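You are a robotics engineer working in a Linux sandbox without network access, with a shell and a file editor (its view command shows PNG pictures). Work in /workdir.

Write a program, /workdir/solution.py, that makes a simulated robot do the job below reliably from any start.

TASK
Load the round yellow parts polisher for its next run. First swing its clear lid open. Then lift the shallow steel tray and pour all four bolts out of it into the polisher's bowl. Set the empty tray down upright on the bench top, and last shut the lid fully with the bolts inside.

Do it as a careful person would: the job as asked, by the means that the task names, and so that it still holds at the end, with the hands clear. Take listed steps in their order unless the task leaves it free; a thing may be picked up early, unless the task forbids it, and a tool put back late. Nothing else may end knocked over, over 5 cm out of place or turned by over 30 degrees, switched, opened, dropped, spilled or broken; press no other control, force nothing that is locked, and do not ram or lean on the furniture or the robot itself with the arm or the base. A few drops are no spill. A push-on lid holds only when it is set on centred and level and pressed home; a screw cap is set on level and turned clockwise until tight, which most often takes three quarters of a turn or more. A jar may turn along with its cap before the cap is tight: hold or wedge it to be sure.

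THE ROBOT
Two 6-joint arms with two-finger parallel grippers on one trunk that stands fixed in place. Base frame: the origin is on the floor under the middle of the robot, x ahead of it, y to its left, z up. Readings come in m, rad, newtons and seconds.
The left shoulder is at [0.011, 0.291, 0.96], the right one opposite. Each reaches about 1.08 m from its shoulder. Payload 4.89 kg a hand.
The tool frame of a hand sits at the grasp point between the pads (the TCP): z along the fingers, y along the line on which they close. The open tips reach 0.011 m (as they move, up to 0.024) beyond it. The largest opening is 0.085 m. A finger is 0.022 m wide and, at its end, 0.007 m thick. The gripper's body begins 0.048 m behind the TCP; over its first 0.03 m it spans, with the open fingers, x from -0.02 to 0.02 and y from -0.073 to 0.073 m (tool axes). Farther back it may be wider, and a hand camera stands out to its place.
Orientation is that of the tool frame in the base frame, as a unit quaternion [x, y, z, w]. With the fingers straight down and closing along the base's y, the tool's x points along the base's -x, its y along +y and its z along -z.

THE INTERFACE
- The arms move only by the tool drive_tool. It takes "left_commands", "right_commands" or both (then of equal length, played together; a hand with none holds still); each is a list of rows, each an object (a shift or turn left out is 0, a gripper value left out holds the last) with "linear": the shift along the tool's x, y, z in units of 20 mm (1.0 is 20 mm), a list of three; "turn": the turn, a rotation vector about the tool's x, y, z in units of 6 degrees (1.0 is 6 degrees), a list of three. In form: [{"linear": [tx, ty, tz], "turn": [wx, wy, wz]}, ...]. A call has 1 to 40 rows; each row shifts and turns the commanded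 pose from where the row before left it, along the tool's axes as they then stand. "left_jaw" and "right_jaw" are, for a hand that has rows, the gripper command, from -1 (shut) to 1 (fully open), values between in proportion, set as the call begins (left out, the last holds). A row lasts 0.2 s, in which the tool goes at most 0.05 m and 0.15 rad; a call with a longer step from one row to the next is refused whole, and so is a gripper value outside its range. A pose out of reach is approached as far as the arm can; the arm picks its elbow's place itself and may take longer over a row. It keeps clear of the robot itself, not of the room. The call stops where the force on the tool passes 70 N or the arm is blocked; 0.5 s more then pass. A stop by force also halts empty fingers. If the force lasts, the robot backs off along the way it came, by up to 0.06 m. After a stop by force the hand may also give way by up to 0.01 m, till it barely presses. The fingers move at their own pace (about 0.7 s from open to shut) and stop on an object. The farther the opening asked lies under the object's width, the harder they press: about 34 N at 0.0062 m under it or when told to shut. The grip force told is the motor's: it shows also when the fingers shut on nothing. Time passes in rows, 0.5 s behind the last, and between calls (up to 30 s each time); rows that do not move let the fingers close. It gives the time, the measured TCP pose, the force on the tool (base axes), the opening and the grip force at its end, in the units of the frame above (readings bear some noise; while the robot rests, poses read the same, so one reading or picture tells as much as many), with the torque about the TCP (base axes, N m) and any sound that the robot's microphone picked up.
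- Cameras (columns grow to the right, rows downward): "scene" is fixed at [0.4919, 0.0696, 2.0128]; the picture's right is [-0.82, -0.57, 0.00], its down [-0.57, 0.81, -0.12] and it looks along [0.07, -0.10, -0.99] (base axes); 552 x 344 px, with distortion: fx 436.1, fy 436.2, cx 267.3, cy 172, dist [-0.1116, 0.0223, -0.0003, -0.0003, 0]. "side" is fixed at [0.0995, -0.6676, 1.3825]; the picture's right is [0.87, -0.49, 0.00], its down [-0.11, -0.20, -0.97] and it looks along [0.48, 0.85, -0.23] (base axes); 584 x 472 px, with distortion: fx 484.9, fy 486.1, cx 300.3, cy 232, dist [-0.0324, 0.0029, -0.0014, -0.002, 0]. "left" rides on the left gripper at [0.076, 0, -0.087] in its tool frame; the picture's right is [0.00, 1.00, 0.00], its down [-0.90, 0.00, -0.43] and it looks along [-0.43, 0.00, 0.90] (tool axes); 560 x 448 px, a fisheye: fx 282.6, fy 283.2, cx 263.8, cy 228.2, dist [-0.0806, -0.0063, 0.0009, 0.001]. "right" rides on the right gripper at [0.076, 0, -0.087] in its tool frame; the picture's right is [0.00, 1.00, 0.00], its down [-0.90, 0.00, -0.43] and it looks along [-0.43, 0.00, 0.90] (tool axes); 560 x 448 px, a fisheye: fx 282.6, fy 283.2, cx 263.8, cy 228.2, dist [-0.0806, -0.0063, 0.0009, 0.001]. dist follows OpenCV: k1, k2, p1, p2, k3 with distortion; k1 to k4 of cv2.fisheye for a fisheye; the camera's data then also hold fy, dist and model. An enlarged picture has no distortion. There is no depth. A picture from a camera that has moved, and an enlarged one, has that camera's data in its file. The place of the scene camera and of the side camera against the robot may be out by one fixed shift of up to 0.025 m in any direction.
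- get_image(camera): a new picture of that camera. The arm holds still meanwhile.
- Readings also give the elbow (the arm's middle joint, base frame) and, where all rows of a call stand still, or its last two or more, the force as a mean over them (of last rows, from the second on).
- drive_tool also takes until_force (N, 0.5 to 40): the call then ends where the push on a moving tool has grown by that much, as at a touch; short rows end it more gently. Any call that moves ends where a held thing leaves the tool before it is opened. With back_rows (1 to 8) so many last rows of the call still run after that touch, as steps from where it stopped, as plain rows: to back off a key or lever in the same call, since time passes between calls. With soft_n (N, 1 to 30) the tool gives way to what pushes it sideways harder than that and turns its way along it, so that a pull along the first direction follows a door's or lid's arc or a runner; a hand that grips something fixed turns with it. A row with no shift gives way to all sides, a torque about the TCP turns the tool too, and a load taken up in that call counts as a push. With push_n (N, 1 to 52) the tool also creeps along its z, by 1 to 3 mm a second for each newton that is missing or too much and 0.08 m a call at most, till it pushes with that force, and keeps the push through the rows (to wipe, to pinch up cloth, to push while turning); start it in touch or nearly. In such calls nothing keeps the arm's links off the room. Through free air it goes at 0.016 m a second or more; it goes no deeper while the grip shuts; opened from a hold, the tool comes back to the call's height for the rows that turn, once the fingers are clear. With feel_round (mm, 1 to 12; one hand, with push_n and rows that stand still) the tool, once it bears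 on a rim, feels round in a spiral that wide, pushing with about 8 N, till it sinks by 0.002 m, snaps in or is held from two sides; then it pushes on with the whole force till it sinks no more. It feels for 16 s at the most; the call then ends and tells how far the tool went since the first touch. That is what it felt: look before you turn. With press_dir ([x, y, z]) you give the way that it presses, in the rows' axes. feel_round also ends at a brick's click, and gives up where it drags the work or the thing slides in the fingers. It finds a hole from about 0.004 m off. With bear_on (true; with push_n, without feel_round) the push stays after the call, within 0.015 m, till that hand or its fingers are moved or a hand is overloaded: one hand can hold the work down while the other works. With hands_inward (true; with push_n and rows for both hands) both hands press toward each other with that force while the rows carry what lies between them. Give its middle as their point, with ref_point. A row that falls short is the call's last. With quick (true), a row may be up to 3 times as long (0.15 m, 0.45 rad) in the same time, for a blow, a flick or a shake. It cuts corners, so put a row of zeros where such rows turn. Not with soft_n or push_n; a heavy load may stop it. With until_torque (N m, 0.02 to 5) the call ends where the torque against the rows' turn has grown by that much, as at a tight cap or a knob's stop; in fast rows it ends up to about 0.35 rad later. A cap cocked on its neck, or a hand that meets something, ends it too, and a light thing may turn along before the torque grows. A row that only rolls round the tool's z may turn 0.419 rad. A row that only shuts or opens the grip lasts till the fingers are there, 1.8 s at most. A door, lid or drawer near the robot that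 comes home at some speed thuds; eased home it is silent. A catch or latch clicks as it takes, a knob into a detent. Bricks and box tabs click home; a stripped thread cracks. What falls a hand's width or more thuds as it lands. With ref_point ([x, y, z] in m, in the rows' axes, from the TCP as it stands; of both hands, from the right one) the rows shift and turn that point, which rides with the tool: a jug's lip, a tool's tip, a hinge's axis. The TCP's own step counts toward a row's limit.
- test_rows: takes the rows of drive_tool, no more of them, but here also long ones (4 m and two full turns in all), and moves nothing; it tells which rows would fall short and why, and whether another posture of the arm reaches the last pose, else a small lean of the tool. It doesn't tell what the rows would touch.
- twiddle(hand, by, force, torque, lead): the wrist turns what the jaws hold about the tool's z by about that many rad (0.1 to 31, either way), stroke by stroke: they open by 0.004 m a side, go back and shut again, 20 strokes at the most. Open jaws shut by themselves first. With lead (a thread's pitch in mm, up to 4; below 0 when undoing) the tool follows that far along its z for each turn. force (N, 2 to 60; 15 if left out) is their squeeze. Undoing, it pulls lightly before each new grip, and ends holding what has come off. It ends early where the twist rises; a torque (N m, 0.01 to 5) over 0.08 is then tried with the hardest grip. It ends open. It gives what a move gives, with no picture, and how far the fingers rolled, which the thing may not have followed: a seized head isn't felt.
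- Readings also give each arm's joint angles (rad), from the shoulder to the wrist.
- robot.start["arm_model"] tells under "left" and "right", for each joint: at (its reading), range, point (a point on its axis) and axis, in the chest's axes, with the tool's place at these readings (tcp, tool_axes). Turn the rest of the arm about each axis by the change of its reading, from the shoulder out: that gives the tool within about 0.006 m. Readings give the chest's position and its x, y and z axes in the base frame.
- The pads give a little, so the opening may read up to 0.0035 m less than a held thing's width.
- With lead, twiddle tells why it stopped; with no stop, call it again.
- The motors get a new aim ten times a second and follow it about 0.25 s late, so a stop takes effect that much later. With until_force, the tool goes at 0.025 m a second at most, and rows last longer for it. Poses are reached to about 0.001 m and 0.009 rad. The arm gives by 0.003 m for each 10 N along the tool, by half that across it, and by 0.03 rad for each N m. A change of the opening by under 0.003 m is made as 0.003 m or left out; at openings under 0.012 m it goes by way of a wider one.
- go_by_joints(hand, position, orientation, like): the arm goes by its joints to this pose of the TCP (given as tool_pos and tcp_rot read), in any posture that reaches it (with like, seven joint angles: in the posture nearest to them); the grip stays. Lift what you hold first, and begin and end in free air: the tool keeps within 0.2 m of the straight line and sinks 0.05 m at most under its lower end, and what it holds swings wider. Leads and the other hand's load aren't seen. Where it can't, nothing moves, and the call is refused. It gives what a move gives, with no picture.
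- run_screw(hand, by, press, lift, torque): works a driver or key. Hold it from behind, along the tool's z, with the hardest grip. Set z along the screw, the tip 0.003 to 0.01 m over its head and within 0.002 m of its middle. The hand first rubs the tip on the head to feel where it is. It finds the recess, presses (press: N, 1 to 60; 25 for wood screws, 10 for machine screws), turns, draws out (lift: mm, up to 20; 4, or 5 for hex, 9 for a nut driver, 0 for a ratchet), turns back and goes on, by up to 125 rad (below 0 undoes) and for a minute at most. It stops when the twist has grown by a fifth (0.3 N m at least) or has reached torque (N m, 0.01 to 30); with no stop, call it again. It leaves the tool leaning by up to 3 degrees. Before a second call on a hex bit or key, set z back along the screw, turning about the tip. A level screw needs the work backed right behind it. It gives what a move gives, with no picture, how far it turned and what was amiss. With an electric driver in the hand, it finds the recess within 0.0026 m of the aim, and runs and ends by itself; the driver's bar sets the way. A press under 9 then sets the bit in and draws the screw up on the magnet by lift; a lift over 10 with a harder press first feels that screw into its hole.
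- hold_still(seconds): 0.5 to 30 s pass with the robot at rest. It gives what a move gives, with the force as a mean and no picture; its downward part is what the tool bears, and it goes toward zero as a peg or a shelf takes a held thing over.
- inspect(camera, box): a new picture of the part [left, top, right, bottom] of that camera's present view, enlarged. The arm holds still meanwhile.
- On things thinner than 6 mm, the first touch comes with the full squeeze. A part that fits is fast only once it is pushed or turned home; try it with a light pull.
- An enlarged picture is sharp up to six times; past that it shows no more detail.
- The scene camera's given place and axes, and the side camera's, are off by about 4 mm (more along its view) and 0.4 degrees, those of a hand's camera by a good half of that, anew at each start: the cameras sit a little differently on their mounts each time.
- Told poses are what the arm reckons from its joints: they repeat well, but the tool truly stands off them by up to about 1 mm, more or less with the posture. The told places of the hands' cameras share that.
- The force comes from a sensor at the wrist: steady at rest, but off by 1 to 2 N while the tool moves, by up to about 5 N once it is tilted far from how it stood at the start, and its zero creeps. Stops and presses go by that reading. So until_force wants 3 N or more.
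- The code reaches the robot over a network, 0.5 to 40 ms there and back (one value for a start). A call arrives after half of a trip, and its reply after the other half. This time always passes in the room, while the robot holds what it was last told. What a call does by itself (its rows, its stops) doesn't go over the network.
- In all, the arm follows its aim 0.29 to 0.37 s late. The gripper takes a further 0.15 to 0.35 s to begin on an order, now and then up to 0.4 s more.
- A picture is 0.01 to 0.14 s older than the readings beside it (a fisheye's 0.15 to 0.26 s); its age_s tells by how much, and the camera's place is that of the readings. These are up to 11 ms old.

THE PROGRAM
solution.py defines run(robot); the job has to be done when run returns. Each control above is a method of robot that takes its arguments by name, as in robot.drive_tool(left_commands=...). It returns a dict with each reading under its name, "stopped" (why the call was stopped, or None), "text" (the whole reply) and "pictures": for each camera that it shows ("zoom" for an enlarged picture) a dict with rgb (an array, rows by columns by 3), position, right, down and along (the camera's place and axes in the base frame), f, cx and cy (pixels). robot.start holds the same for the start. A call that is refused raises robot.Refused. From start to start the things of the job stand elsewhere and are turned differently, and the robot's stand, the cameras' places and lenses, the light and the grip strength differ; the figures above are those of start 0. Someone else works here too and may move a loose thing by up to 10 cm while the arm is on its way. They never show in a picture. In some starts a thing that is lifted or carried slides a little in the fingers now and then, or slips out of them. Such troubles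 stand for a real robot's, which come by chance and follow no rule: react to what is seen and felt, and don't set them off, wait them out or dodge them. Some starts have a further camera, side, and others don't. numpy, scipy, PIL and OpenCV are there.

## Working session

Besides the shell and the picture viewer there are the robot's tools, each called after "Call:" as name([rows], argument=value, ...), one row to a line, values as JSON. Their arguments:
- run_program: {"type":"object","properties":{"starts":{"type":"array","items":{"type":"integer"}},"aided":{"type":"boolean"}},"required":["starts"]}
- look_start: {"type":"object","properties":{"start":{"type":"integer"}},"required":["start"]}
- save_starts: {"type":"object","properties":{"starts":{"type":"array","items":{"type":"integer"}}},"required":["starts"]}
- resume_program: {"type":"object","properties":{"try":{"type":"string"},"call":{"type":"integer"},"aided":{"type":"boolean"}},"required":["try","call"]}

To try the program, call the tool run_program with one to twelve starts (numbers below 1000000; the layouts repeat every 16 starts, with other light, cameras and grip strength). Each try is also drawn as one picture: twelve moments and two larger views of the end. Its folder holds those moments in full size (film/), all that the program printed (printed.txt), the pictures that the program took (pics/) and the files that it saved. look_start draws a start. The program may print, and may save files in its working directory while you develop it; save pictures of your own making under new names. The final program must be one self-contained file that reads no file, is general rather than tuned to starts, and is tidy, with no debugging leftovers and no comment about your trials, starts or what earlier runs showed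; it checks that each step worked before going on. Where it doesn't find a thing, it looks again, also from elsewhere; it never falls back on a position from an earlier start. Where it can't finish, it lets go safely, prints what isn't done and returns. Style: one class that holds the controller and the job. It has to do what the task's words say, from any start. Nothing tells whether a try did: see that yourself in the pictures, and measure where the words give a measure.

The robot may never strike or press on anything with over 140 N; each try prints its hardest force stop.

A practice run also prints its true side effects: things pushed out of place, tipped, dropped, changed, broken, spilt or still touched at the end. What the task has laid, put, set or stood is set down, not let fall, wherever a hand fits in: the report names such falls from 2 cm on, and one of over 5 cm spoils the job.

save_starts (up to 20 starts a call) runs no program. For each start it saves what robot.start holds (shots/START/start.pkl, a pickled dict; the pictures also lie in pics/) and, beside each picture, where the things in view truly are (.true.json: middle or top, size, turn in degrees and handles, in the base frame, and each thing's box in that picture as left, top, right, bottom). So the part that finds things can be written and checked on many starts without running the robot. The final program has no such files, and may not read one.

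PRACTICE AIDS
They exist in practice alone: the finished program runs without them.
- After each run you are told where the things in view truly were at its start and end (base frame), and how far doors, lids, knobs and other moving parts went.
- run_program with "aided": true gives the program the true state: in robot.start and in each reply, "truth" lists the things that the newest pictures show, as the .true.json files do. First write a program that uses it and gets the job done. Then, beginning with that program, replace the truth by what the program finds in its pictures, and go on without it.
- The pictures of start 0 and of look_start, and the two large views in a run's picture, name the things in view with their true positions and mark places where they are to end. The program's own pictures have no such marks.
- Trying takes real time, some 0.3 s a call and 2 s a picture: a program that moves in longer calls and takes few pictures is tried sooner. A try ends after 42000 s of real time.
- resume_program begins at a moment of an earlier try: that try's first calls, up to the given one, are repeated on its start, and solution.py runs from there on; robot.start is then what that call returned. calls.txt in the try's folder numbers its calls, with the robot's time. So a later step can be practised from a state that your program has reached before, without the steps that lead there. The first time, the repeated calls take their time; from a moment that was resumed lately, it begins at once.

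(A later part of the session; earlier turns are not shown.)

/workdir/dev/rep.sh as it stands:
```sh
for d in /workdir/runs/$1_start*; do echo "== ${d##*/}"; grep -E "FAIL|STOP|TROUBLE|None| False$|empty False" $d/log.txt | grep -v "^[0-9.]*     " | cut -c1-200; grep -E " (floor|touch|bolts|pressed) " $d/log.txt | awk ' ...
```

Call:
run_program(starts=[9,14,15,17,7,2])

```text
start 9: the program ran to its end; ended at 257 s after 98 calls; force stops 0; side effects: none; picture: runs/012_start9/film.png
truly, at the start (base frame, m): polisher lid middle [0.761, 0.03, 1.049], turned to -0.0 degrees (shut 0.0, open 95.0); steel parts tray middle [0.495, -0.114, 0.912], turned 83.0 degrees; polisher bowl top [0.77, 0.03, 0.984], turned -90.0 degrees; cover bolt middle [0.51, -0.176, 0.907], turned 173.0 degrees; cover bolt middle [0.512, -0.154, 0.907], turned 179.0 degrees; cover bolt middle [0.515, -0.133, 0.907], turned 173.0 degrees; cover bolt middle [0.517, -0.111, 0.907], turned 179.0 degrees; wash bench top top [0.675, 0.45, 0.9], turned -90.0 degrees
truly, at the end (base frame, m): polisher lid middle [0.761, 0.03, 1.049], turned to -0.0 degrees (shut 0.0, open 95.0); steel parts tray middle [0.531, -0.099, 0.912], turned 84.0 degrees; polisher bowl top [0.77, 0.03, 0.984], turned -90.0 degrees; cover bolt middle [0.771, -0.015, 0.988], turned -130.0 degrees; cover bolt middle [0.734, 0.006, 0.988], turned -46.0 degrees; cover bolt middle [0.719, 0.037, 0.988], turned 164.0 degrees; cover bolt middle [0.73, -0.011, 0.988], turned -61.0 degrees; wash bench top top [0.675, 0.45, 0.9], turned -90.0 degrees
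truly, parts that move: polisher lid turns from 0 (shut) to 95 (open) degrees: -0 at the start, -0 to 93.2 on the way, -0 at the end; polisher switch turns from -12 (shut) to 12 (open) degrees: -12 at the start, -12 to -12 on the way, -12 at the end; polisher disc turns from 0 (shut) to 360 (open) degrees: -0 at the start, -0 to -0 on the way, 0 at the end; ultrasonic start key slides from 0 (shut) to 4 (open) mm: -0 at the start, -0 to -0 on the way, -0 at the end; eight millimetre o-rings drawer slides from 0 (shut) to 115 (open) mm: 0 at the start, 0 to 0 on the way, 0 at the end; eighteen millimetre o-rings drawer slides from 0 (shut) to 115 (open) mm: -0 at the start, -0 to -0 on the way, -0 at the end; twenty millimetre oil seals drawer slides from 0 (shut) to 115 (open) mm: 0 at the start, 0 to 0 on the way, 0 at the end; ten millimetre sump rings drawer slides from 0 (shut) to 115 (open) mm: 0 at the start, 0 to 0 on the way, 0 at the end
Done.

start 14: the program ran to its end; ended at 188 s after 67 calls; force stops 0; side effects: none; picture: runs/012_start14/film.png
truly, at the start (base frame, m): polisher lid middle [0.711, 0.08, 1.049], turned to -0.0 degrees (shut 0.0, open 95.0); steel parts tray middle [0.489, -0.024, 0.912], turned -159.0 degrees; polisher bowl top [0.72, 0.08, 0.984], turned -90.0 degrees; cover bolt middle [0.537, 0.018, 0.907], turned -69.0 degrees; cover bolt middle [0.517, 0.01, 0.907], turned -63.0 degrees; cover bolt middle [0.496, 0.002, 0.907], turned -69.0 degrees; cover bolt middle [0.475, -0.006, 0.907], turned -63.0 degrees; wash bench top top [0.625, 0.5, 0.9], turned -90.0 degrees
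truly, at the end (base frame, m): polisher lid middle [0.711, 0.08, 1.049], turned to -0.0 degrees (shut 0.0, open 95.0); steel parts tray middle [0.498, -0.019, 0.912], turned -159.0 degrees; polisher bowl top [0.72, 0.08, 0.984], turned -90.0 degrees; cover bolt middle [0.716, 0.094, 0.989], turned 25.0 degrees; cover bolt middle [0.722, 0.028, 0.988], turned -96.0 degrees; cover bolt middle [0.785, 0.072, 0.987], turned 85.0 degrees; cover bolt middle [0.708, 0.064, 0.989], turned 140.0 degrees; wash bench top top [0.625, 0.5, 0.9], turned -90.0 degrees
truly, parts that move: polisher lid turns from 0 (shut) to 95 (open) degrees: -0 at the start, -0 to 95 on the way, -0 at the end; polisher switch turns from -12 (shut) to 12 (open) degrees: -12 at the start, -12 to -12 on the way, -12 at the end; polisher disc turns from 0 (shut) to 360 (open) degrees: -0 at the start, -0 to -0 on the way, 0 at the end; ultrasonic start key slides from 0 (shut) to 4 (open) mm: -0 at the start, -0 to -0 on the way, -0 at the end; eight millimetre o-rings drawer slides from 0 (shut) to 115 (open) mm: 0 at the start, 0 to 0 on the way, 0 at the end; eighteen millimetre o-rings drawer slides from 0 (shut) to 115 (open) mm: -0 at the start, -0 to -0 on the way, -0 at the end; twenty millimetre oil seals drawer slides from 0 (shut) to 115 (open) mm: 0 at the start, 0 to 0 on the way, 0 at the end; ten millimetre sump rings drawer slides from 0 (shut) to 115 (open) mm: 0 at the start, 0 to 0 on the way, 0 at the end
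Done.

start 15: the program ran to its end; ended at 202 s after 69 calls; force stops 0; side effects: none; picture: runs/012_start15/film.png
truly, at the start (base frame, m): polisher lid middle [0.711, 0.08, 1.049], turned to -0.0 degrees (shut 0.0, open 95.0); steel parts tray middle [0.46, -0.033, 0.912], turned 152.0 degrees; polisher bowl top [0.72, 0.08, 0.984], turned -90.0 degrees; cover bolt middle [0.523, -0.042, 0.907], turned -118.0 degrees; cover bolt middle [0.504, -0.031, 0.907], turned -112.0 degrees; cover bolt middle [0.484, -0.021, 0.907], turned -118.0 degrees; cover bolt middle [0.465, -0.011, 0.907], turned -112.0 degrees; wash bench top top [0.625, 0.5, 0.9], turned -90.0 degrees
truly, at the end (base frame, m): polisher lid middle [0.711, 0.08, 1.049], turned to -0.0 degrees (shut 0.0, open 95.0); steel parts tray middle [0.481, -0.021, 0.912], turned 152.0 degrees; polisher bowl top [0.72, 0.08, 0.984], turned -90.0 degrees; cover bolt middle [0.784, 0.085, 0.987], turned -48.0 degrees; cover bolt middle [0.759, 0.069, 0.987], turned -85.0 degrees; cover bolt middle [0.71, 0.136, 0.988], turned -140.0 degrees; cover bolt middle [0.733, 0.096, 0.988], turned 151.0 degrees; wash bench top top [0.625, 0.5, 0.9], turned -90.0 degrees
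truly, parts that move: polisher lid turns from 0 (shut) to 95 (open) degrees: -0 at the start, -0 to 93.4 on the way, -0 at the end; polisher switch turns from -12 (shut) to 12 (open) degrees: -12 at the start, -12 to -12 on the way, -12 at the end; polisher disc turns from 0 (shut) to 360 (open) degrees: -0 at the start, -0 to -0 on the way, -0 at the end; ultrasonic start key slides from 0 (shut) to 4 (open) mm: -0 at the start, -0 to -0 on the way, -0 at the end; eight millimetre o-rings drawer slides from 0 (shut) to 115 (open) mm: 0 at the start, 0 to 0 on the way, 0 at the end; eighteen millimetre o-rings drawer slides from 0 (shut) to 115 (open) mm: -0 at the start, -0 to -0 on the way, -0 at the end
Done.

start 17: the program ran to its end; ended at 203 s after 69 calls; force stops 0; side effects: none; picture: runs/012_start17/film.png
truly, at the start (base frame, m): polisher lid middle [0.761, 0.03, 1.049], turned to -0.0 degrees (shut 0.0, open 95.0); steel parts tray middle [0.496, 0.076, 0.912], turned 169.0 degrees; polisher bowl top [0.77, 0.03, 0.984], turned -90.0 degrees; cover bolt middle [0.559, 0.086, 0.907], turned -101.0 degrees; cover bolt middle [0.537, 0.091, 0.907], turned -95.0 degrees; cover bolt middle [0.516, 0.095, 0.907], turned -101.0 degrees; cover bolt middle [0.494, 0.099, 0.907], turned -95.0 degrees; wash bench top top [0.675, 0.45, 0.9], turned -90.0 degrees
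truly, at the end (base frame, m): polisher lid middle [0.761, 0.03, 1.049], turned to -0.0 degrees (shut 0.0, open 95.0); steel parts tray middle [0.519, 0.07, 0.912], turned 170.0 degrees; polisher bowl top [0.77, 0.03, 0.984], turned -90.0 degrees; cover bolt middle [0.78, 0.002, 0.988], turned -114.0 degrees; cover bolt middle [0.753, -0.024, 0.988], turned 143.0 degrees; cover bolt middle [0.759, 0.019, 0.988], turned -59.0 degrees; cover bolt middle [0.739, 0.01, 0.989], turned -97.0 degrees; wash bench top top [0.675, 0.45, 0.9], turned -90.0 degrees
truly, parts that move: polisher lid turns from 0 (shut) to 95 (open) degrees: -0 at the start, -0 to 94.1 on the way, -0 at the end; polisher switch turns from -12 (shut) to 12 (open) degrees: -12 at the start, -12 to -12 on the way, -12 at the end; polisher disc turns from 0 (shut) to 360 (open) degrees: -0 at the start, -0 to -0 on the way, 0 at the end; ultrasonic start key slides from 0 (shut) to 4 (open) mm: -0 at the start, -0 to -0 on the way, -0 at the end; eight millimetre o-rings drawer slides from 0 (shut) to 115 (open) mm: 0 at the start, 0 to 0 on the way, 0 at the end; eighteen millimetre o-rings drawer slides from 0 (shut) to 115 (open) mm: -0 at the start, -0 to -0 on the way, -0 at the end; twenty millimetre oil seals drawer slides from 0 (shut) to 115 (open) mm: 0 at the start, 0 to 0 on the way, 0 at the end
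Done.

start 7: the program ran to its end; ended at 247 s after 96 calls; force stops 0; side effects: none; picture: runs/012_start7/film.png
truly, at the start (base frame, m): polisher lid middle [0.811, 0.08, 1.049], turned to -0.0 degrees (shut 0.0, open 95.0); steel parts tray middle [0.59, -0.067, 0.912], turned -94.0 degrees; polisher bowl top [0.82, 0.08, 0.984], turned -90.0 degrees; cover bolt middle [0.572, -0.006, 0.907], turned -4.0 degrees; cover bolt middle [0.571, -0.028, 0.907], turned 2.0 degrees; cover bolt middle [0.569, -0.05, 0.907], turned -4.0 degrees; cover bolt middle [0.568, -0.072, 0.907], turned 2.0 degrees; wash bench top top [0.725, 0.5, 0.9], turned -90.0 degrees
truly, at the end (base frame, m): polisher lid middle [0.811, 0.08, 1.049], turned to -0.0 degrees (shut 0.0, open 95.0); steel parts tray middle [0.591, -0.07, 0.912], turned -93.0 degrees; polisher bowl top [0.82, 0.08, 0.984], turned -90.0 degrees; cover bolt middle [0.853, 0.065, 0.988], turned 98.0 degrees; cover bolt middle [0.81, 0.028, 0.988], turned -73.0 degrees; cover bolt middle [0.809, 0.096, 0.989], turned 26.0 degrees; cover bolt middle [0.775, 0.054, 0.989], turned 49.0 degrees; wash bench top top [0.725, 0.5, 0.9], turned -90.0 degrees
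truly, parts that move: polisher lid turns from 0 (shut) to 95 (open) degrees: -0 at the start, -0 to 93.2 on the way, -0 at the end; polisher switch turns from -12 (shut) to 12 (open) degrees: -12 at the start, -12 to -12 on the way, -12 at the end; polisher disc turns from 0 (shut) to 360 (open) degrees: -0 at the start, -0 to -0 on the way, -0 at the end; ultrasonic start key slides from 0 (shut) to 4 (open) mm: -0 at the start, -0 to -0 on the way, -0 at the end; eight millimetre o-rings drawer slides from 0 (shut) to 115 (open) mm: 0 at the start, 0 to 0 on the way, 0 at the end; eighteen millimetre o-rings drawer slides from 0 (shut) to 115 (open) mm: -0 at the start, -0 to -0 on the way, -0 at the end; twenty millimetre oil seals drawer slides from 0 (shut) to 115 (open) mm: 0 at the start, 0 to 0 on the way, 0 at the end; ten millimetre sump rings drawer slides from 0 (shut) to 115 (open) mm: 0 at the start, 0 to 0 on the way, 0 at the end
Done.

start 2: the program ran to its end; ended at 206 s after 75 calls; force stops 0; side effects: none; picture: runs/012_start2/film.png
truly, at the start (base frame, m): polisher lid middle [0.811, 0.08, 1.049], turned to -0.0 degrees (shut 0.0, open 95.0); steel parts tray middle [0.555, -0.077, 0.912], turned 179.0 degrees; polisher bowl top [0.82, 0.08, 0.984], turned -90.0 degrees; cover bolt middle [0.615, -0.056, 0.907], turned -91.0 degrees; cover bolt middle [0.593, -0.056, 0.907], turned -85.0 degrees; cover bolt middle [0.571, -0.055, 0.907], turned -91.0 degrees; cover bolt middle [0.549, -0.055, 0.907], turned -85.0 degrees; wash bench top top [0.725, 0.5, 0.9], turned -90.0 degrees
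truly, at the end (base frame, m): polisher lid middle [0.811, 0.08, 1.049], turned to -0.0 degrees (shut 0.0, open 95.0); steel parts tray middle [0.591, -0.059, 0.912], turned 180.0 degrees; cover bolt middle [0.81, 0.042, 0.991], turned -82.0 degrees; cover bolt middle [0.807, 0.056, 0.988], turned 2.0 degrees; cover bolt middle [0.799, 0.077, 0.988], turned -56.0 degrees; cover bolt middle [0.776, 0.13, 0.987], turned -110.0 degrees; wash bench top top [0.725, 0.5, 0.9], turned -90.0 degrees
truly, parts that move: polisher lid turns from 0 (shut) to 95 (open) degrees: -0 at the start, -0 to 93.4 on the way, -0 at the end; polisher switch turns from -12 (shut) to 12 (open) degrees: -12 at the start, -12 to -12 on the way, -12 at the end; polisher disc turns from 0 (shut) to 360 (open) degrees: -0 at the start, -0.1 to -0 on the way, -0.1 at the end; ultrasonic start key slides from 0 (shut) to 4 (open) mm: -0 at the start, -0 to -0 on the way, -0 at the end; eight millimetre o-rings drawer slides from 0 (shut) to 115 (open) mm: 0 at the start, 0 to 0 on the way, 0 at the end; eighteen millimetre o-rings drawer slides from 0 (shut) to 115 (open) mm: -0 at the start, -0 to -0 on the way, -0 at the end; twenty millimetre oil seals drawer slides from 0 (shut) to 115 (open) mm: 0 at the start, 0 to 0 on the way, 0 at the end; ten millimetre sump rings drawer slides from 0 (shut) to 115 (open) mm: 0 at the start, 0 to 0 on the way, 0 at the end
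Done.
```

```bash
cd /workdir; sh dev/rep.sh 012; for s in 9 14 7; do echo "#### $s"; grep -vE "^[0-9.]+     (left|right)" runs/012_start$s/log.txt | cut -c1-220; done
```

```text
== 012_start14
 floor [-0.8 0.0 1.3]; touch [-0.9 0.0 5.2]; bolts 4 [0.9, 0.9, 0.8, 0.6, 0.0]; pressed [-0.0 0.0 0.0];
== 012_start15
 floor [-0.9 -0.1 -1.9]; touch [ 0.2 -0.0 3.1]; bolts 4 [0.9, 0.9, 0.8, 0.8, 0.0]; pressed [-0.0 -0.0 -0.0];
== 012_start17
 floor [-0.5 0.2 0.8]; touch [-0.2 0.2 1.8]; bolts 4 [0.9, 0.9, 0.8, 0.7, 0.0]; pressed [-0.0 -0.0 0.0];
== 012_start2
138.8 survey None [(0.58, False), (0.58, False), (0.54, False)] [-0.0003  0.0024 -0.0004]
142.8 survey None [(0.68, False), (0.66, False), (0.65, False)] [ 0.0014  0.0023 -0.0015]
 floor [ 0.9 -0.1 -0.5 ]; touch [-0.1 -0.8 -0.0]; bolts 4 [0.9, 0.9, 0.8, 0.5, 0.0]; pressed [-0.0 0.0 -0.0];
== 012_start7
92.1 NO POUR FAIL
 floor [ 0.7 -0.0 -2.3]; touch [ 0.0 -0.0 -0.0]; floor [-0.6 -0.0 -2.3]; touch [ 0.6 -0.0 0.5]; bolts 4 [0.9, 0.9, 0.8, 0.8, 0.2]; pressed [-0.0 0.0 -0.0];
== 012_start9
95.1 NO POUR FAIL
 floor [ 0.0 1.0 -2.9 ]; touch [ 1.3 -0.0 3.9]; floor [-1.1 -0.0 -4.0]; touch [ 0.8 -0.9 4.3]; bolts 4 [0.9, 0.9, 0.8, 0.8, 0.0]; pressed [-0.0 0.0 -0.0];
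#### 9
14.9 polisher [0.7689 0.0271 1.0496] 0.10174051769818272 (0.86, 0.1180312512296433) moved 0.004794122805922039 lid 0.0
44.8 polisher [0.7691 0.0274 1.0487] -0.12915669604899585 (0.97, 0.11721044730998063) moved 0.0009192370483222263 lid 93.0
53.7 survey (array([ 0.4909, -0.116 ,  0.9268]), 83.15511224888625) [(0.74, True), (0.74, True), (0.71, True)] [-0.0004 -0.0018 -0.0014]
53.7 plan {'hand': 'right', 'quarter': 2, 'side': -1, 'half': (0.0885, 0.0635), 'skew': 45.0, 'ways': (45.0, 120.0), 'score': 1.6933025819665712, 'room': 0.9933025819665713}
65.5 sight (array([0.0037, 0.0026, 0.0001]), 0.2949653436262123) [(0.79, True), (0.52, False), (0.51, False), (0.53, False)]
69.1 sight (array([0.0006, 0.0003, 0.0012]), -0.4069088705917912) [(0.85, True), (0.54, False), (0.53, False), (0.55, False)]
75.1 floor [ 0.0638  1.0973 -2.927 ] True
81.7 weight 3.08
82.7 lifted in hand [ 1.7725  0.7351 -0.7982] [ 0.4422 -0.6481  0.0691] 0.85 True
82.7    sunk 0.0 loaded True 1502
82.7 way home True
95.1 over in hand [ 1.874   0.6702 -9.1085] [-0.0938  0.9342 -0.0898] 0.81 True
95.1    sunk 8.3 loaded True 1121
95.1 NO POUR FAIL
95.1 place [0.0356 0.0182 0.    ]
104.9 touch [ 1.3252 -0.0087  3.9114] True
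105.9 down in hand [-0.6373  0.5177 -2.8147] [-0.1287 -2.0632  0.2548] 0.83 True
105.9    sunk 10.3 loaded True 1137
105.9 flat True [1.6256 2.3804 1.8927]
116.7 survey (array([ 0.5297, -0.0946,  0.9279]), 83.31267850688403) [(0.77, True), (0.77, True), (0.75, True)] [ 0.0032  0.0008 -0.0022]
116.7 plan {'hand': 'right', 'quarter': 2, 'side': -1, 'half': (0.0885, 0.0635), 'skew': 45.0, 'ways': (45.0, 120.0), 'score': 0.990638246376942, 'room': 0.290638246376942}
124.2 sight (array([ 0.0016, -0.0006,  0.0002]), 0.4037334392805683) [(0.75, True), (0.58, False), (0.56, False), (0.62, True)]
127.8 sight (array([0.0002, 0.0004, 0.0001]), -0.3948529372636304) [(0.82, True), (0.54, False), (0.56, False), (0.5, False)]
134.0 floor [-1.1216 -0.0779 -4.0317] True
140.6 weight 3.2699999999999996
141.6 lifted in hand [-0.3283  1.317  -0.7289] [ 0.2739 -1.4672 -0.0106] 0.84 True
141.6    sunk 0.0 loaded True 1530
141.6 way home True
154.1 over in hand [-0.4914  1.0243 -4.1919] [-0.1751  0.7875  0.1897] 0.81 True
154.1    sunk 3.5 loaded True 1372
170.3 poured in hand [ 5.672   0.048  -5.5134] [ 0.1485 -1.0209 -0.0685] 0.74 True
170.3    sunk 8.2 loaded False 0
178.7 place [0.0356 0.0182 0.    ]
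181.0 touch [ 0.8023 -0.9603  4.3217] True
182.0 down in hand [ 2.7877  0.8223 -2.7103] [-0.2825 -0.9546  0.3158] 0.83 True
182.0    sunk 10.2 loaded False 41
182.0 flat True [ 0.467  -4.0576  2.3393]
192.8 survey (array([ 0.5294, -0.0985,  0.9277]), 84.32135827147312) [(0.78, True), (0.77, True), (0.77, True)] [ 0.0028  0.0007 -0.0023]
207.6 bolts 4 [0.92, 0.9, 0.89, 0.84, 0.06]
214.2 polisher [0.7693 0.0274 1.0489] 0.048399619124433586 (1.0, 0.11771472011101988) moved 0.00027999665997792357 lid 93.5
243.4 pressed [-0.0002  0.0003 -0.0027]
248.2 polisher [0.7684 0.027  1.0499] -0.3540814793187694 (0.86, 0.11773445018959809) moved 0.0014491862405921845 lid -0.5
#### 14
15.2 polisher [0.7283 0.0777 1.0464] -0.047961594218443 (0.85, 0.11900307230485002) moved 0.0072420752689986625 lid 0.0
45.0 polisher [0.7294 0.0781 1.0452] -0.25707802839813876 (0.98, 0.11823243454588944) moved 0.0016982243760035741 lid 95.0
53.6 survey (array([ 0.486 , -0.024 ,  0.9232]), 20.905805079774346) [(0.74, True), (0.73, True), (0.73, True)] [-0.0074  0.0001 -0.0099]
53.6 plan {'hand': 'left', 'quarter': 0, 'side': 1, 'half': (0.0885, 0.0635), 'skew': 45.0, 'ways': (60.0, 150.0), 'score': 1.551681670476589, 'room': 0.851681670476589}
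63.8 sight (array([ 0.007 ,  0.0019, -0.0023]), -0.09301383082409628) [(0.85, True), (0.51, False), (0.44, False), (0.57, False)]
67.4 sight (array([-0.0003, -0.0005, -0.0025]), 0.0951879254934112) [(0.82, True), (0.58, False), (0.59, False), (0.49, False)]
72.8 floor [-0.8898  0.0142  1.3336] True
79.3 weight 3.4099999999999997
80.3 lifted in hand [ 2.0133 -0.2365 -7.6882] [ 0.3589 -0.5544 -0.1462] 0.81 True
80.3    sunk 0.0 loaded True 2577
80.3 way home True
90.3 over in hand [ 0.2587 -0.2385 -6.3383] [ 0.2187 -0.1717 -0.2154] 0.84 True
90.3    sunk -1.3 loaded True 2278
106.3 poured in hand [  3.4296   1.1633 -13.8777] [ 0.3188 -0.9282 -0.1986] 0.79 True
106.3    sunk 4.8 loaded False 4
114.9 place [0.0092 0.0039 0.    ]
117.2 touch [-0.9466  0.0603  5.2454] True
118.2 down in hand [  2.7089   0.1626 -11.6894] [-0.06   -0.3265 -0.1574] 0.79 True
118.2    sunk 8.8 loaded False 18
118.2 flat True [-0.2922  0.3378  1.2469]
132.4 survey (array([ 0.4946, -0.0197,  0.9227]), 20.9960266896529) [(0.75, True), (0.73, True), (0.74, True)] [-0.0073 -0.0008 -0.0106]
139.1 bolts 4 [0.92, 0.92, 0.88, 0.68, 0.04]
145.6 polisher [0.7284 0.078  1.045 ] -0.40116475152359987 (0.98, 0.11763203035030961) moved 0.0010568078838927109 lid 94.5
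174.2 pressed [-0.0001  0.0002  0.0015]
179.0 polisher [0.7283 0.0778 1.0463] -0.42757993156305657 (0.84, 0.1177927132648408) moved 0.0013571631167759877 lid -0.5
#### 7
15.6 polisher [0.8198 0.0779 1.0491] 0.7135478208266477 (0.87, 0.11827471689391435) moved 0.0052047376102059865 lid 0.0
46.1 polisher [0.8204 0.0781 1.0483] 0.1606987466438358 (0.97, 0.11749860375729015) moved 0.0009633784527042112 lid 91.5
55.0 survey (array([ 0.5862, -0.0675,  0.927 ]), 86.73345214033039) [(0.73, True), (0.74, True), (0.73, True)] [-0.0021  0.0013 -0.0019]
55.0 plan {'hand': 'left', 'quarter': 2, 'side': -1, 'half': (0.0885, 0.0635), 'skew': 45.0, 'ways': (75.0, 150.0), 'score': 1.007749297778064, 'room': 0.30774929777806403}
62.7 sight (array([ 0.005 , -0.0002,  0.0007]), 0.17474624427579383) [(0.8, True), (0.61, True), (0.56, True), (0.56, True)]
66.3 sight (array([-0.0004, -0.0012,  0.0015]), -0.5584345149471497) [(0.81, True), (0.55, False), (0.65, True), (0.64, False)]
72.2 floor [ 0.7388 -0.071  -2.3495] True
78.7 weight 2.73
79.7 lifted in hand [ 1.4983  0.788  -0.9804] [ 0.6359  0.101  -0.0404] 0.83 True
79.7    sunk 0.0 loaded True 773
79.7 way home True
92.1 over in hand [ 2.6838  0.3649 -8.0262] [ 0.4699 -0.3575  0.4806] 0.82 True
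92.1    sunk 7.0 loaded True 667
92.1 NO POUR FAIL
92.1 place [0. 0. 0.]
100.9 touch [ 0.0226 -0.0087 -0.0258] True
101.9 down in hand [-0.5338  0.9996  0.7905] [ 0.4416 -0.0654  0.3416] 0.82 True
101.9    sunk 5.3 loaded True 700
101.9 flat True [0.1468 2.0268 1.7369]
113.2 survey (array([ 0.5875, -0.0669,  0.927 ]), 87.11091367070141) [(0.73, True), (0.73, True), (0.72, True)] [-0.0015  0.0013 -0.0023]
113.2 plan {'hand': 'left', 'quarter': 2, 'side': -1, 'half': (0.0885, 0.0635), 'skew': 45.0, 'ways': (75.0, 150.0), 'score': 1.0064530506476776, 'room': 0.3064530506476778}
120.8 sight (array([0.0048, 0.    , 0.0004]), 0.2601144044561056) [(0.82, True), (0.6, True), (0.57, True), (0.58, True)]
124.5 sight (array([-0.0004, -0.0011,  0.0017]), -0.051812047809338665) [(0.82, True), (0.56, False), (0.65, True), (0.65, False)]
130.4 floor [-0.6168 -0.0804 -2.3021] True
137.2 weight 3.02
138.2 lifted in hand [ 2.3018  1.2386 -0.2112] [ 0.1111 -0.7704  0.3754] 0.82 True
138.2    sunk 0.0 loaded True 724
138.2 way home True
150.7 over in hand [ 3.3669  0.974  -3.3875] [0.5514 0.4546 0.5895] 0.82 True
150.7    sunk 3.2 loaded True 817
166.8 poured in hand [ 0.4347  0.0115 -2.3431] [-0.0181 -2.0581  0.2784] 0.79 True
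166.8    sunk 5.3 loaded False 8
175.4 place [0. 0. 0.]
178.1 touch [ 0.6555 -0.0469  0.5928] True
179.1 down in hand [ 2.9737 -0.0182  0.0677] [ 0.3596 -0.3261  0.2053] 0.83 True
179.1    sunk 5.0 loaded False 25
179.1 flat True [ 0.6175 -0.7179  0.8709]
190.3 survey (array([ 0.5878, -0.0702,  0.9266]), 87.02171219547002) [(0.72, True), (0.72, True), (0.71, True)] [-0.0014  0.0013 -0.0019]
197.6 bolts 4 [0.98, 0.91, 0.88, 0.88, 0.24]
204.3 polisher [0.82   0.0781 1.0482] 0.6741813511337803 (0.97, 0.11762461204693518) moved 0.0003812849992945741 lid 93.0
233.6 pressed [-0.0007  0.0003 -0.0018]
238.4 polisher [0.8193 0.0777 1.0496] 0.5726755070354003 (0.82, 0.1182805469064476) moved 0.0015458809205263074 lid -0.5
```

```bash
cd /workdir; grep -vE "^[0-9.]+     (left|right)" runs/012_start2/log.txt | cut -c1-220; ls runs/012_start2 runs/012_start2/pics; cat dev/tv.py; cat dev/show.py
```

```text
15.7 polisher [0.8195 0.0767 1.0476] 0.4025280030789582 (0.87, 0.1178129360032997) moved 0.002431388292753652 lid 0.0
46.2 polisher [0.8195 0.0768 1.0472] 0.2494881400879114 (0.99, 0.11709305826783634) moved 0.0003522324689791614 lid 93.0
55.0 survey (array([ 0.5525, -0.0771,  0.9257]), -0.4947313584320832) [(0.72, True), (0.71, True), (0.71, True)] [-0.0004  0.0027 -0.0004]
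55.0 plan {'hand': 'left', 'quarter': 0, 'side': 1, 'half': (0.0885, 0.0635), 'skew': 45.0, 'ways': (45.0, 150.0), 'score': 1.6412380945550797, 'room': 0.9412380945550798}
67.1 sight (array([ 0.0028, -0.0012,  0.0017]), 0.5252419627038504) [(0.78, True), (0.59, False), (0.5, False), (0.54, False)]
70.7 sight (array([-0.0002, -0.0003,  0.0022]), -0.10515843732179317) [(0.78, True), (0.49, False), (0.47, False), (0.51, False)]
76.4 floor [ 0.9345 -0.1348 -0.595 ] True
83.1 weight 3.31
84.1 lifted in hand [-1.6189 -1.5828  0.5062] [-0.2359 -0.182   0.0363] 0.77 True
84.1    sunk 0.0 loaded True 1717
84.1 way home True
94.2 over in hand [-0.9252 -1.9082 -2.2368] [-0.5115 -0.4441  0.1188] 0.79 True
94.2    sunk 2.7 loaded True 1623
110.3 poured in hand [-4.4137  1.0372  2.1906] [-0.237  -1.3046 -0.4191] 0.78 True
110.3    sunk 1.1 loaded False 8
119.1 place [0.0345 0.0203 0.    ]
121.7 touch [-0.1671 -0.8362 -0.0663] True
122.7 down in hand [-1.5867 -1.3193  1.5012] [-0.1978 -1.4019 -0.1533] 0.76 True
122.7    sunk 0.1 loaded False 11
122.7 flat True [-0.1429 -0.8387  0.9289]
138.8 survey None [(0.58, False), (0.58, False), (0.54, False)] [-0.0003  0.0024 -0.0004]
142.8 survey None [(0.68, False), (0.66, False), (0.65, False)] [ 0.0014  0.0023 -0.0015]
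148.4 survey (array([ 0.5867, -0.0609,  0.9266]), 0.01069601291650039) [(0.8, True), (0.78, True), (0.79, True)] [-0.0005  0.0036 -0.0005]
155.0 bolts 4 [0.96, 0.95, 0.89, 0.5, 0.05]
161.8 polisher [0.8195 0.0769 1.0473] 0.22889112990526414 (1.0, 0.11739372381675382) moved 0.00015002075755430805 lid 93.0
191.0 pressed [-0.0005  0.0016 -0.0005]
196.6 polisher [0.8187 0.0766 1.0479] 0.3040850842985056 (0.87, 0.11732704999535998) moved 0.0011099746040556166 lid 0.0
runs/012_start2:
01_search.pkl
02_front.pkl
03_front.pkl
04_survey.pkl
05_sight.pkl
06_sight.pkl
07_lifted.pkl
08_over.pkl
09_poured.pkl
10_down.pkl
11_survey.pkl
12_survey.pkl
13_survey.pkl
14_bowl.pkl
15_front.pkl
16_front.pkl
calls.txt
film
film.png
log.txt
pics
printed.txt
solution.py

runs/012_start2/pics:
000_left.json
000_left.png
000_right.json
000_right.png
000_scene.json
000_scene.png
000_side.json
000_side.png
005_left.json
005_left.png
009_left.json
009_left.png
018_left.json
018_left.png
022_left.json
022_left.png
027_left.json
027_left.png
031_left.json
031_left.png
042_left.json
042_left.png
047_left.json
047_left.png
053_left.json
053_left.png
058_left.json
058_left.png
067_left.json
067_left.png
070_left.json
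070_left.png
074_left.json
074_left.png
077_left.json
077_left.png
081_left.json
081_left.png
095_left.json
095_left.png
import sys,pickle,glob,time; sys.path[:0]=['/workdir/dev']
src=''.join(open(f'/workdir/dev/{n}.py').read() for n in ('a_head','b_dbg','b_vis','c_job'))
exec(src)
np.set_printoptions(precision=1,suppress=True,linewidth=200)
class R: pass
def job():
    r=R(); r.start=pickle.load(open(f'/workdir/shots/0/start.pkl','rb')); return PolisherJob(r)
def tile(ims,cols,name='/workdir/pics/m.png'):
    H=max(i.shape[0] for i in ims);W=max(i.shape[1] for i in ims)
    M=np.zeros((H*((len(ims)+cols-1)//cols),W*cols,3),np.uint8)
    for k,i in enumerate(ims): M[k//cols*H:k//cols*H+i.shape[0],k%cols*W:k%cols*W+i.shape[1]]=i if i.ndim==3 else i[...,None]
    cv2.imwrite(name,M[...,::-1])

def load(j,f):
    p=pickle.load(open(f,'rb'))
    if 'tool' in p:
        j.prepare(p,p['tool'],p['opening']); j.polisher=p['polisher']; return p
    if 'clear' not in p:
        Cm=np.column_stack([p['right'],p['down'],p['along']]); Ct=np.column_stack([[0,1,0],[-.9,0,-.436],[-.436,0,.9]])
        A=Cm@Ct.T; j.prepare(p,(p['position']-A@[.076,0,-.087],A),p.get('opening') or (.085 if 'survey' in f or 'front' in f or 'bowl' in f else .022 if 'sight' in f else .003))
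    j.polisher=np.array(p['known']['polisher lid']['pivot'])-HINGE,np.eye(3)
    return p
def draw_tray(j,p,pose,half,im=None):
    im=np.ascontiguousarray(p['rgb'][...,:3]).copy() if im is None else im
    for u in j.project(p,pose[0]+j.tray_outline(half)[:72:2]@pose[1].T): cv2.circle(im,tuple(np.round(u).astype(int)),1,(255,0,0),-1)
    return im
exec(open('/workdir/dev/tv.py').read())
fs=[f for a in sys.argv[3:] for f in sorted(glob.glob(a))]
s=float(sys.argv[2])
ims=[]
for f in fs:
    im=cv2.resize(np.ascontiguousarray(pickle.load(open(f,'rb'))['rgb'][...,:3]),None,fx=s,fy=s,interpolation=cv2.INTER_AREA if s<1 else cv2.INTER_CUBIC)
    cv2.putText(im,f[-28:-4],(2,12),0,.4,(255,0,255)); ims.append(im)
tile(ims,int(sys.argv[1]))
```

```bash
cd /workdir; python3 dev/show.py 2 1 'runs/012_start2/*survey.pkl'
```

```text
(no output)
```

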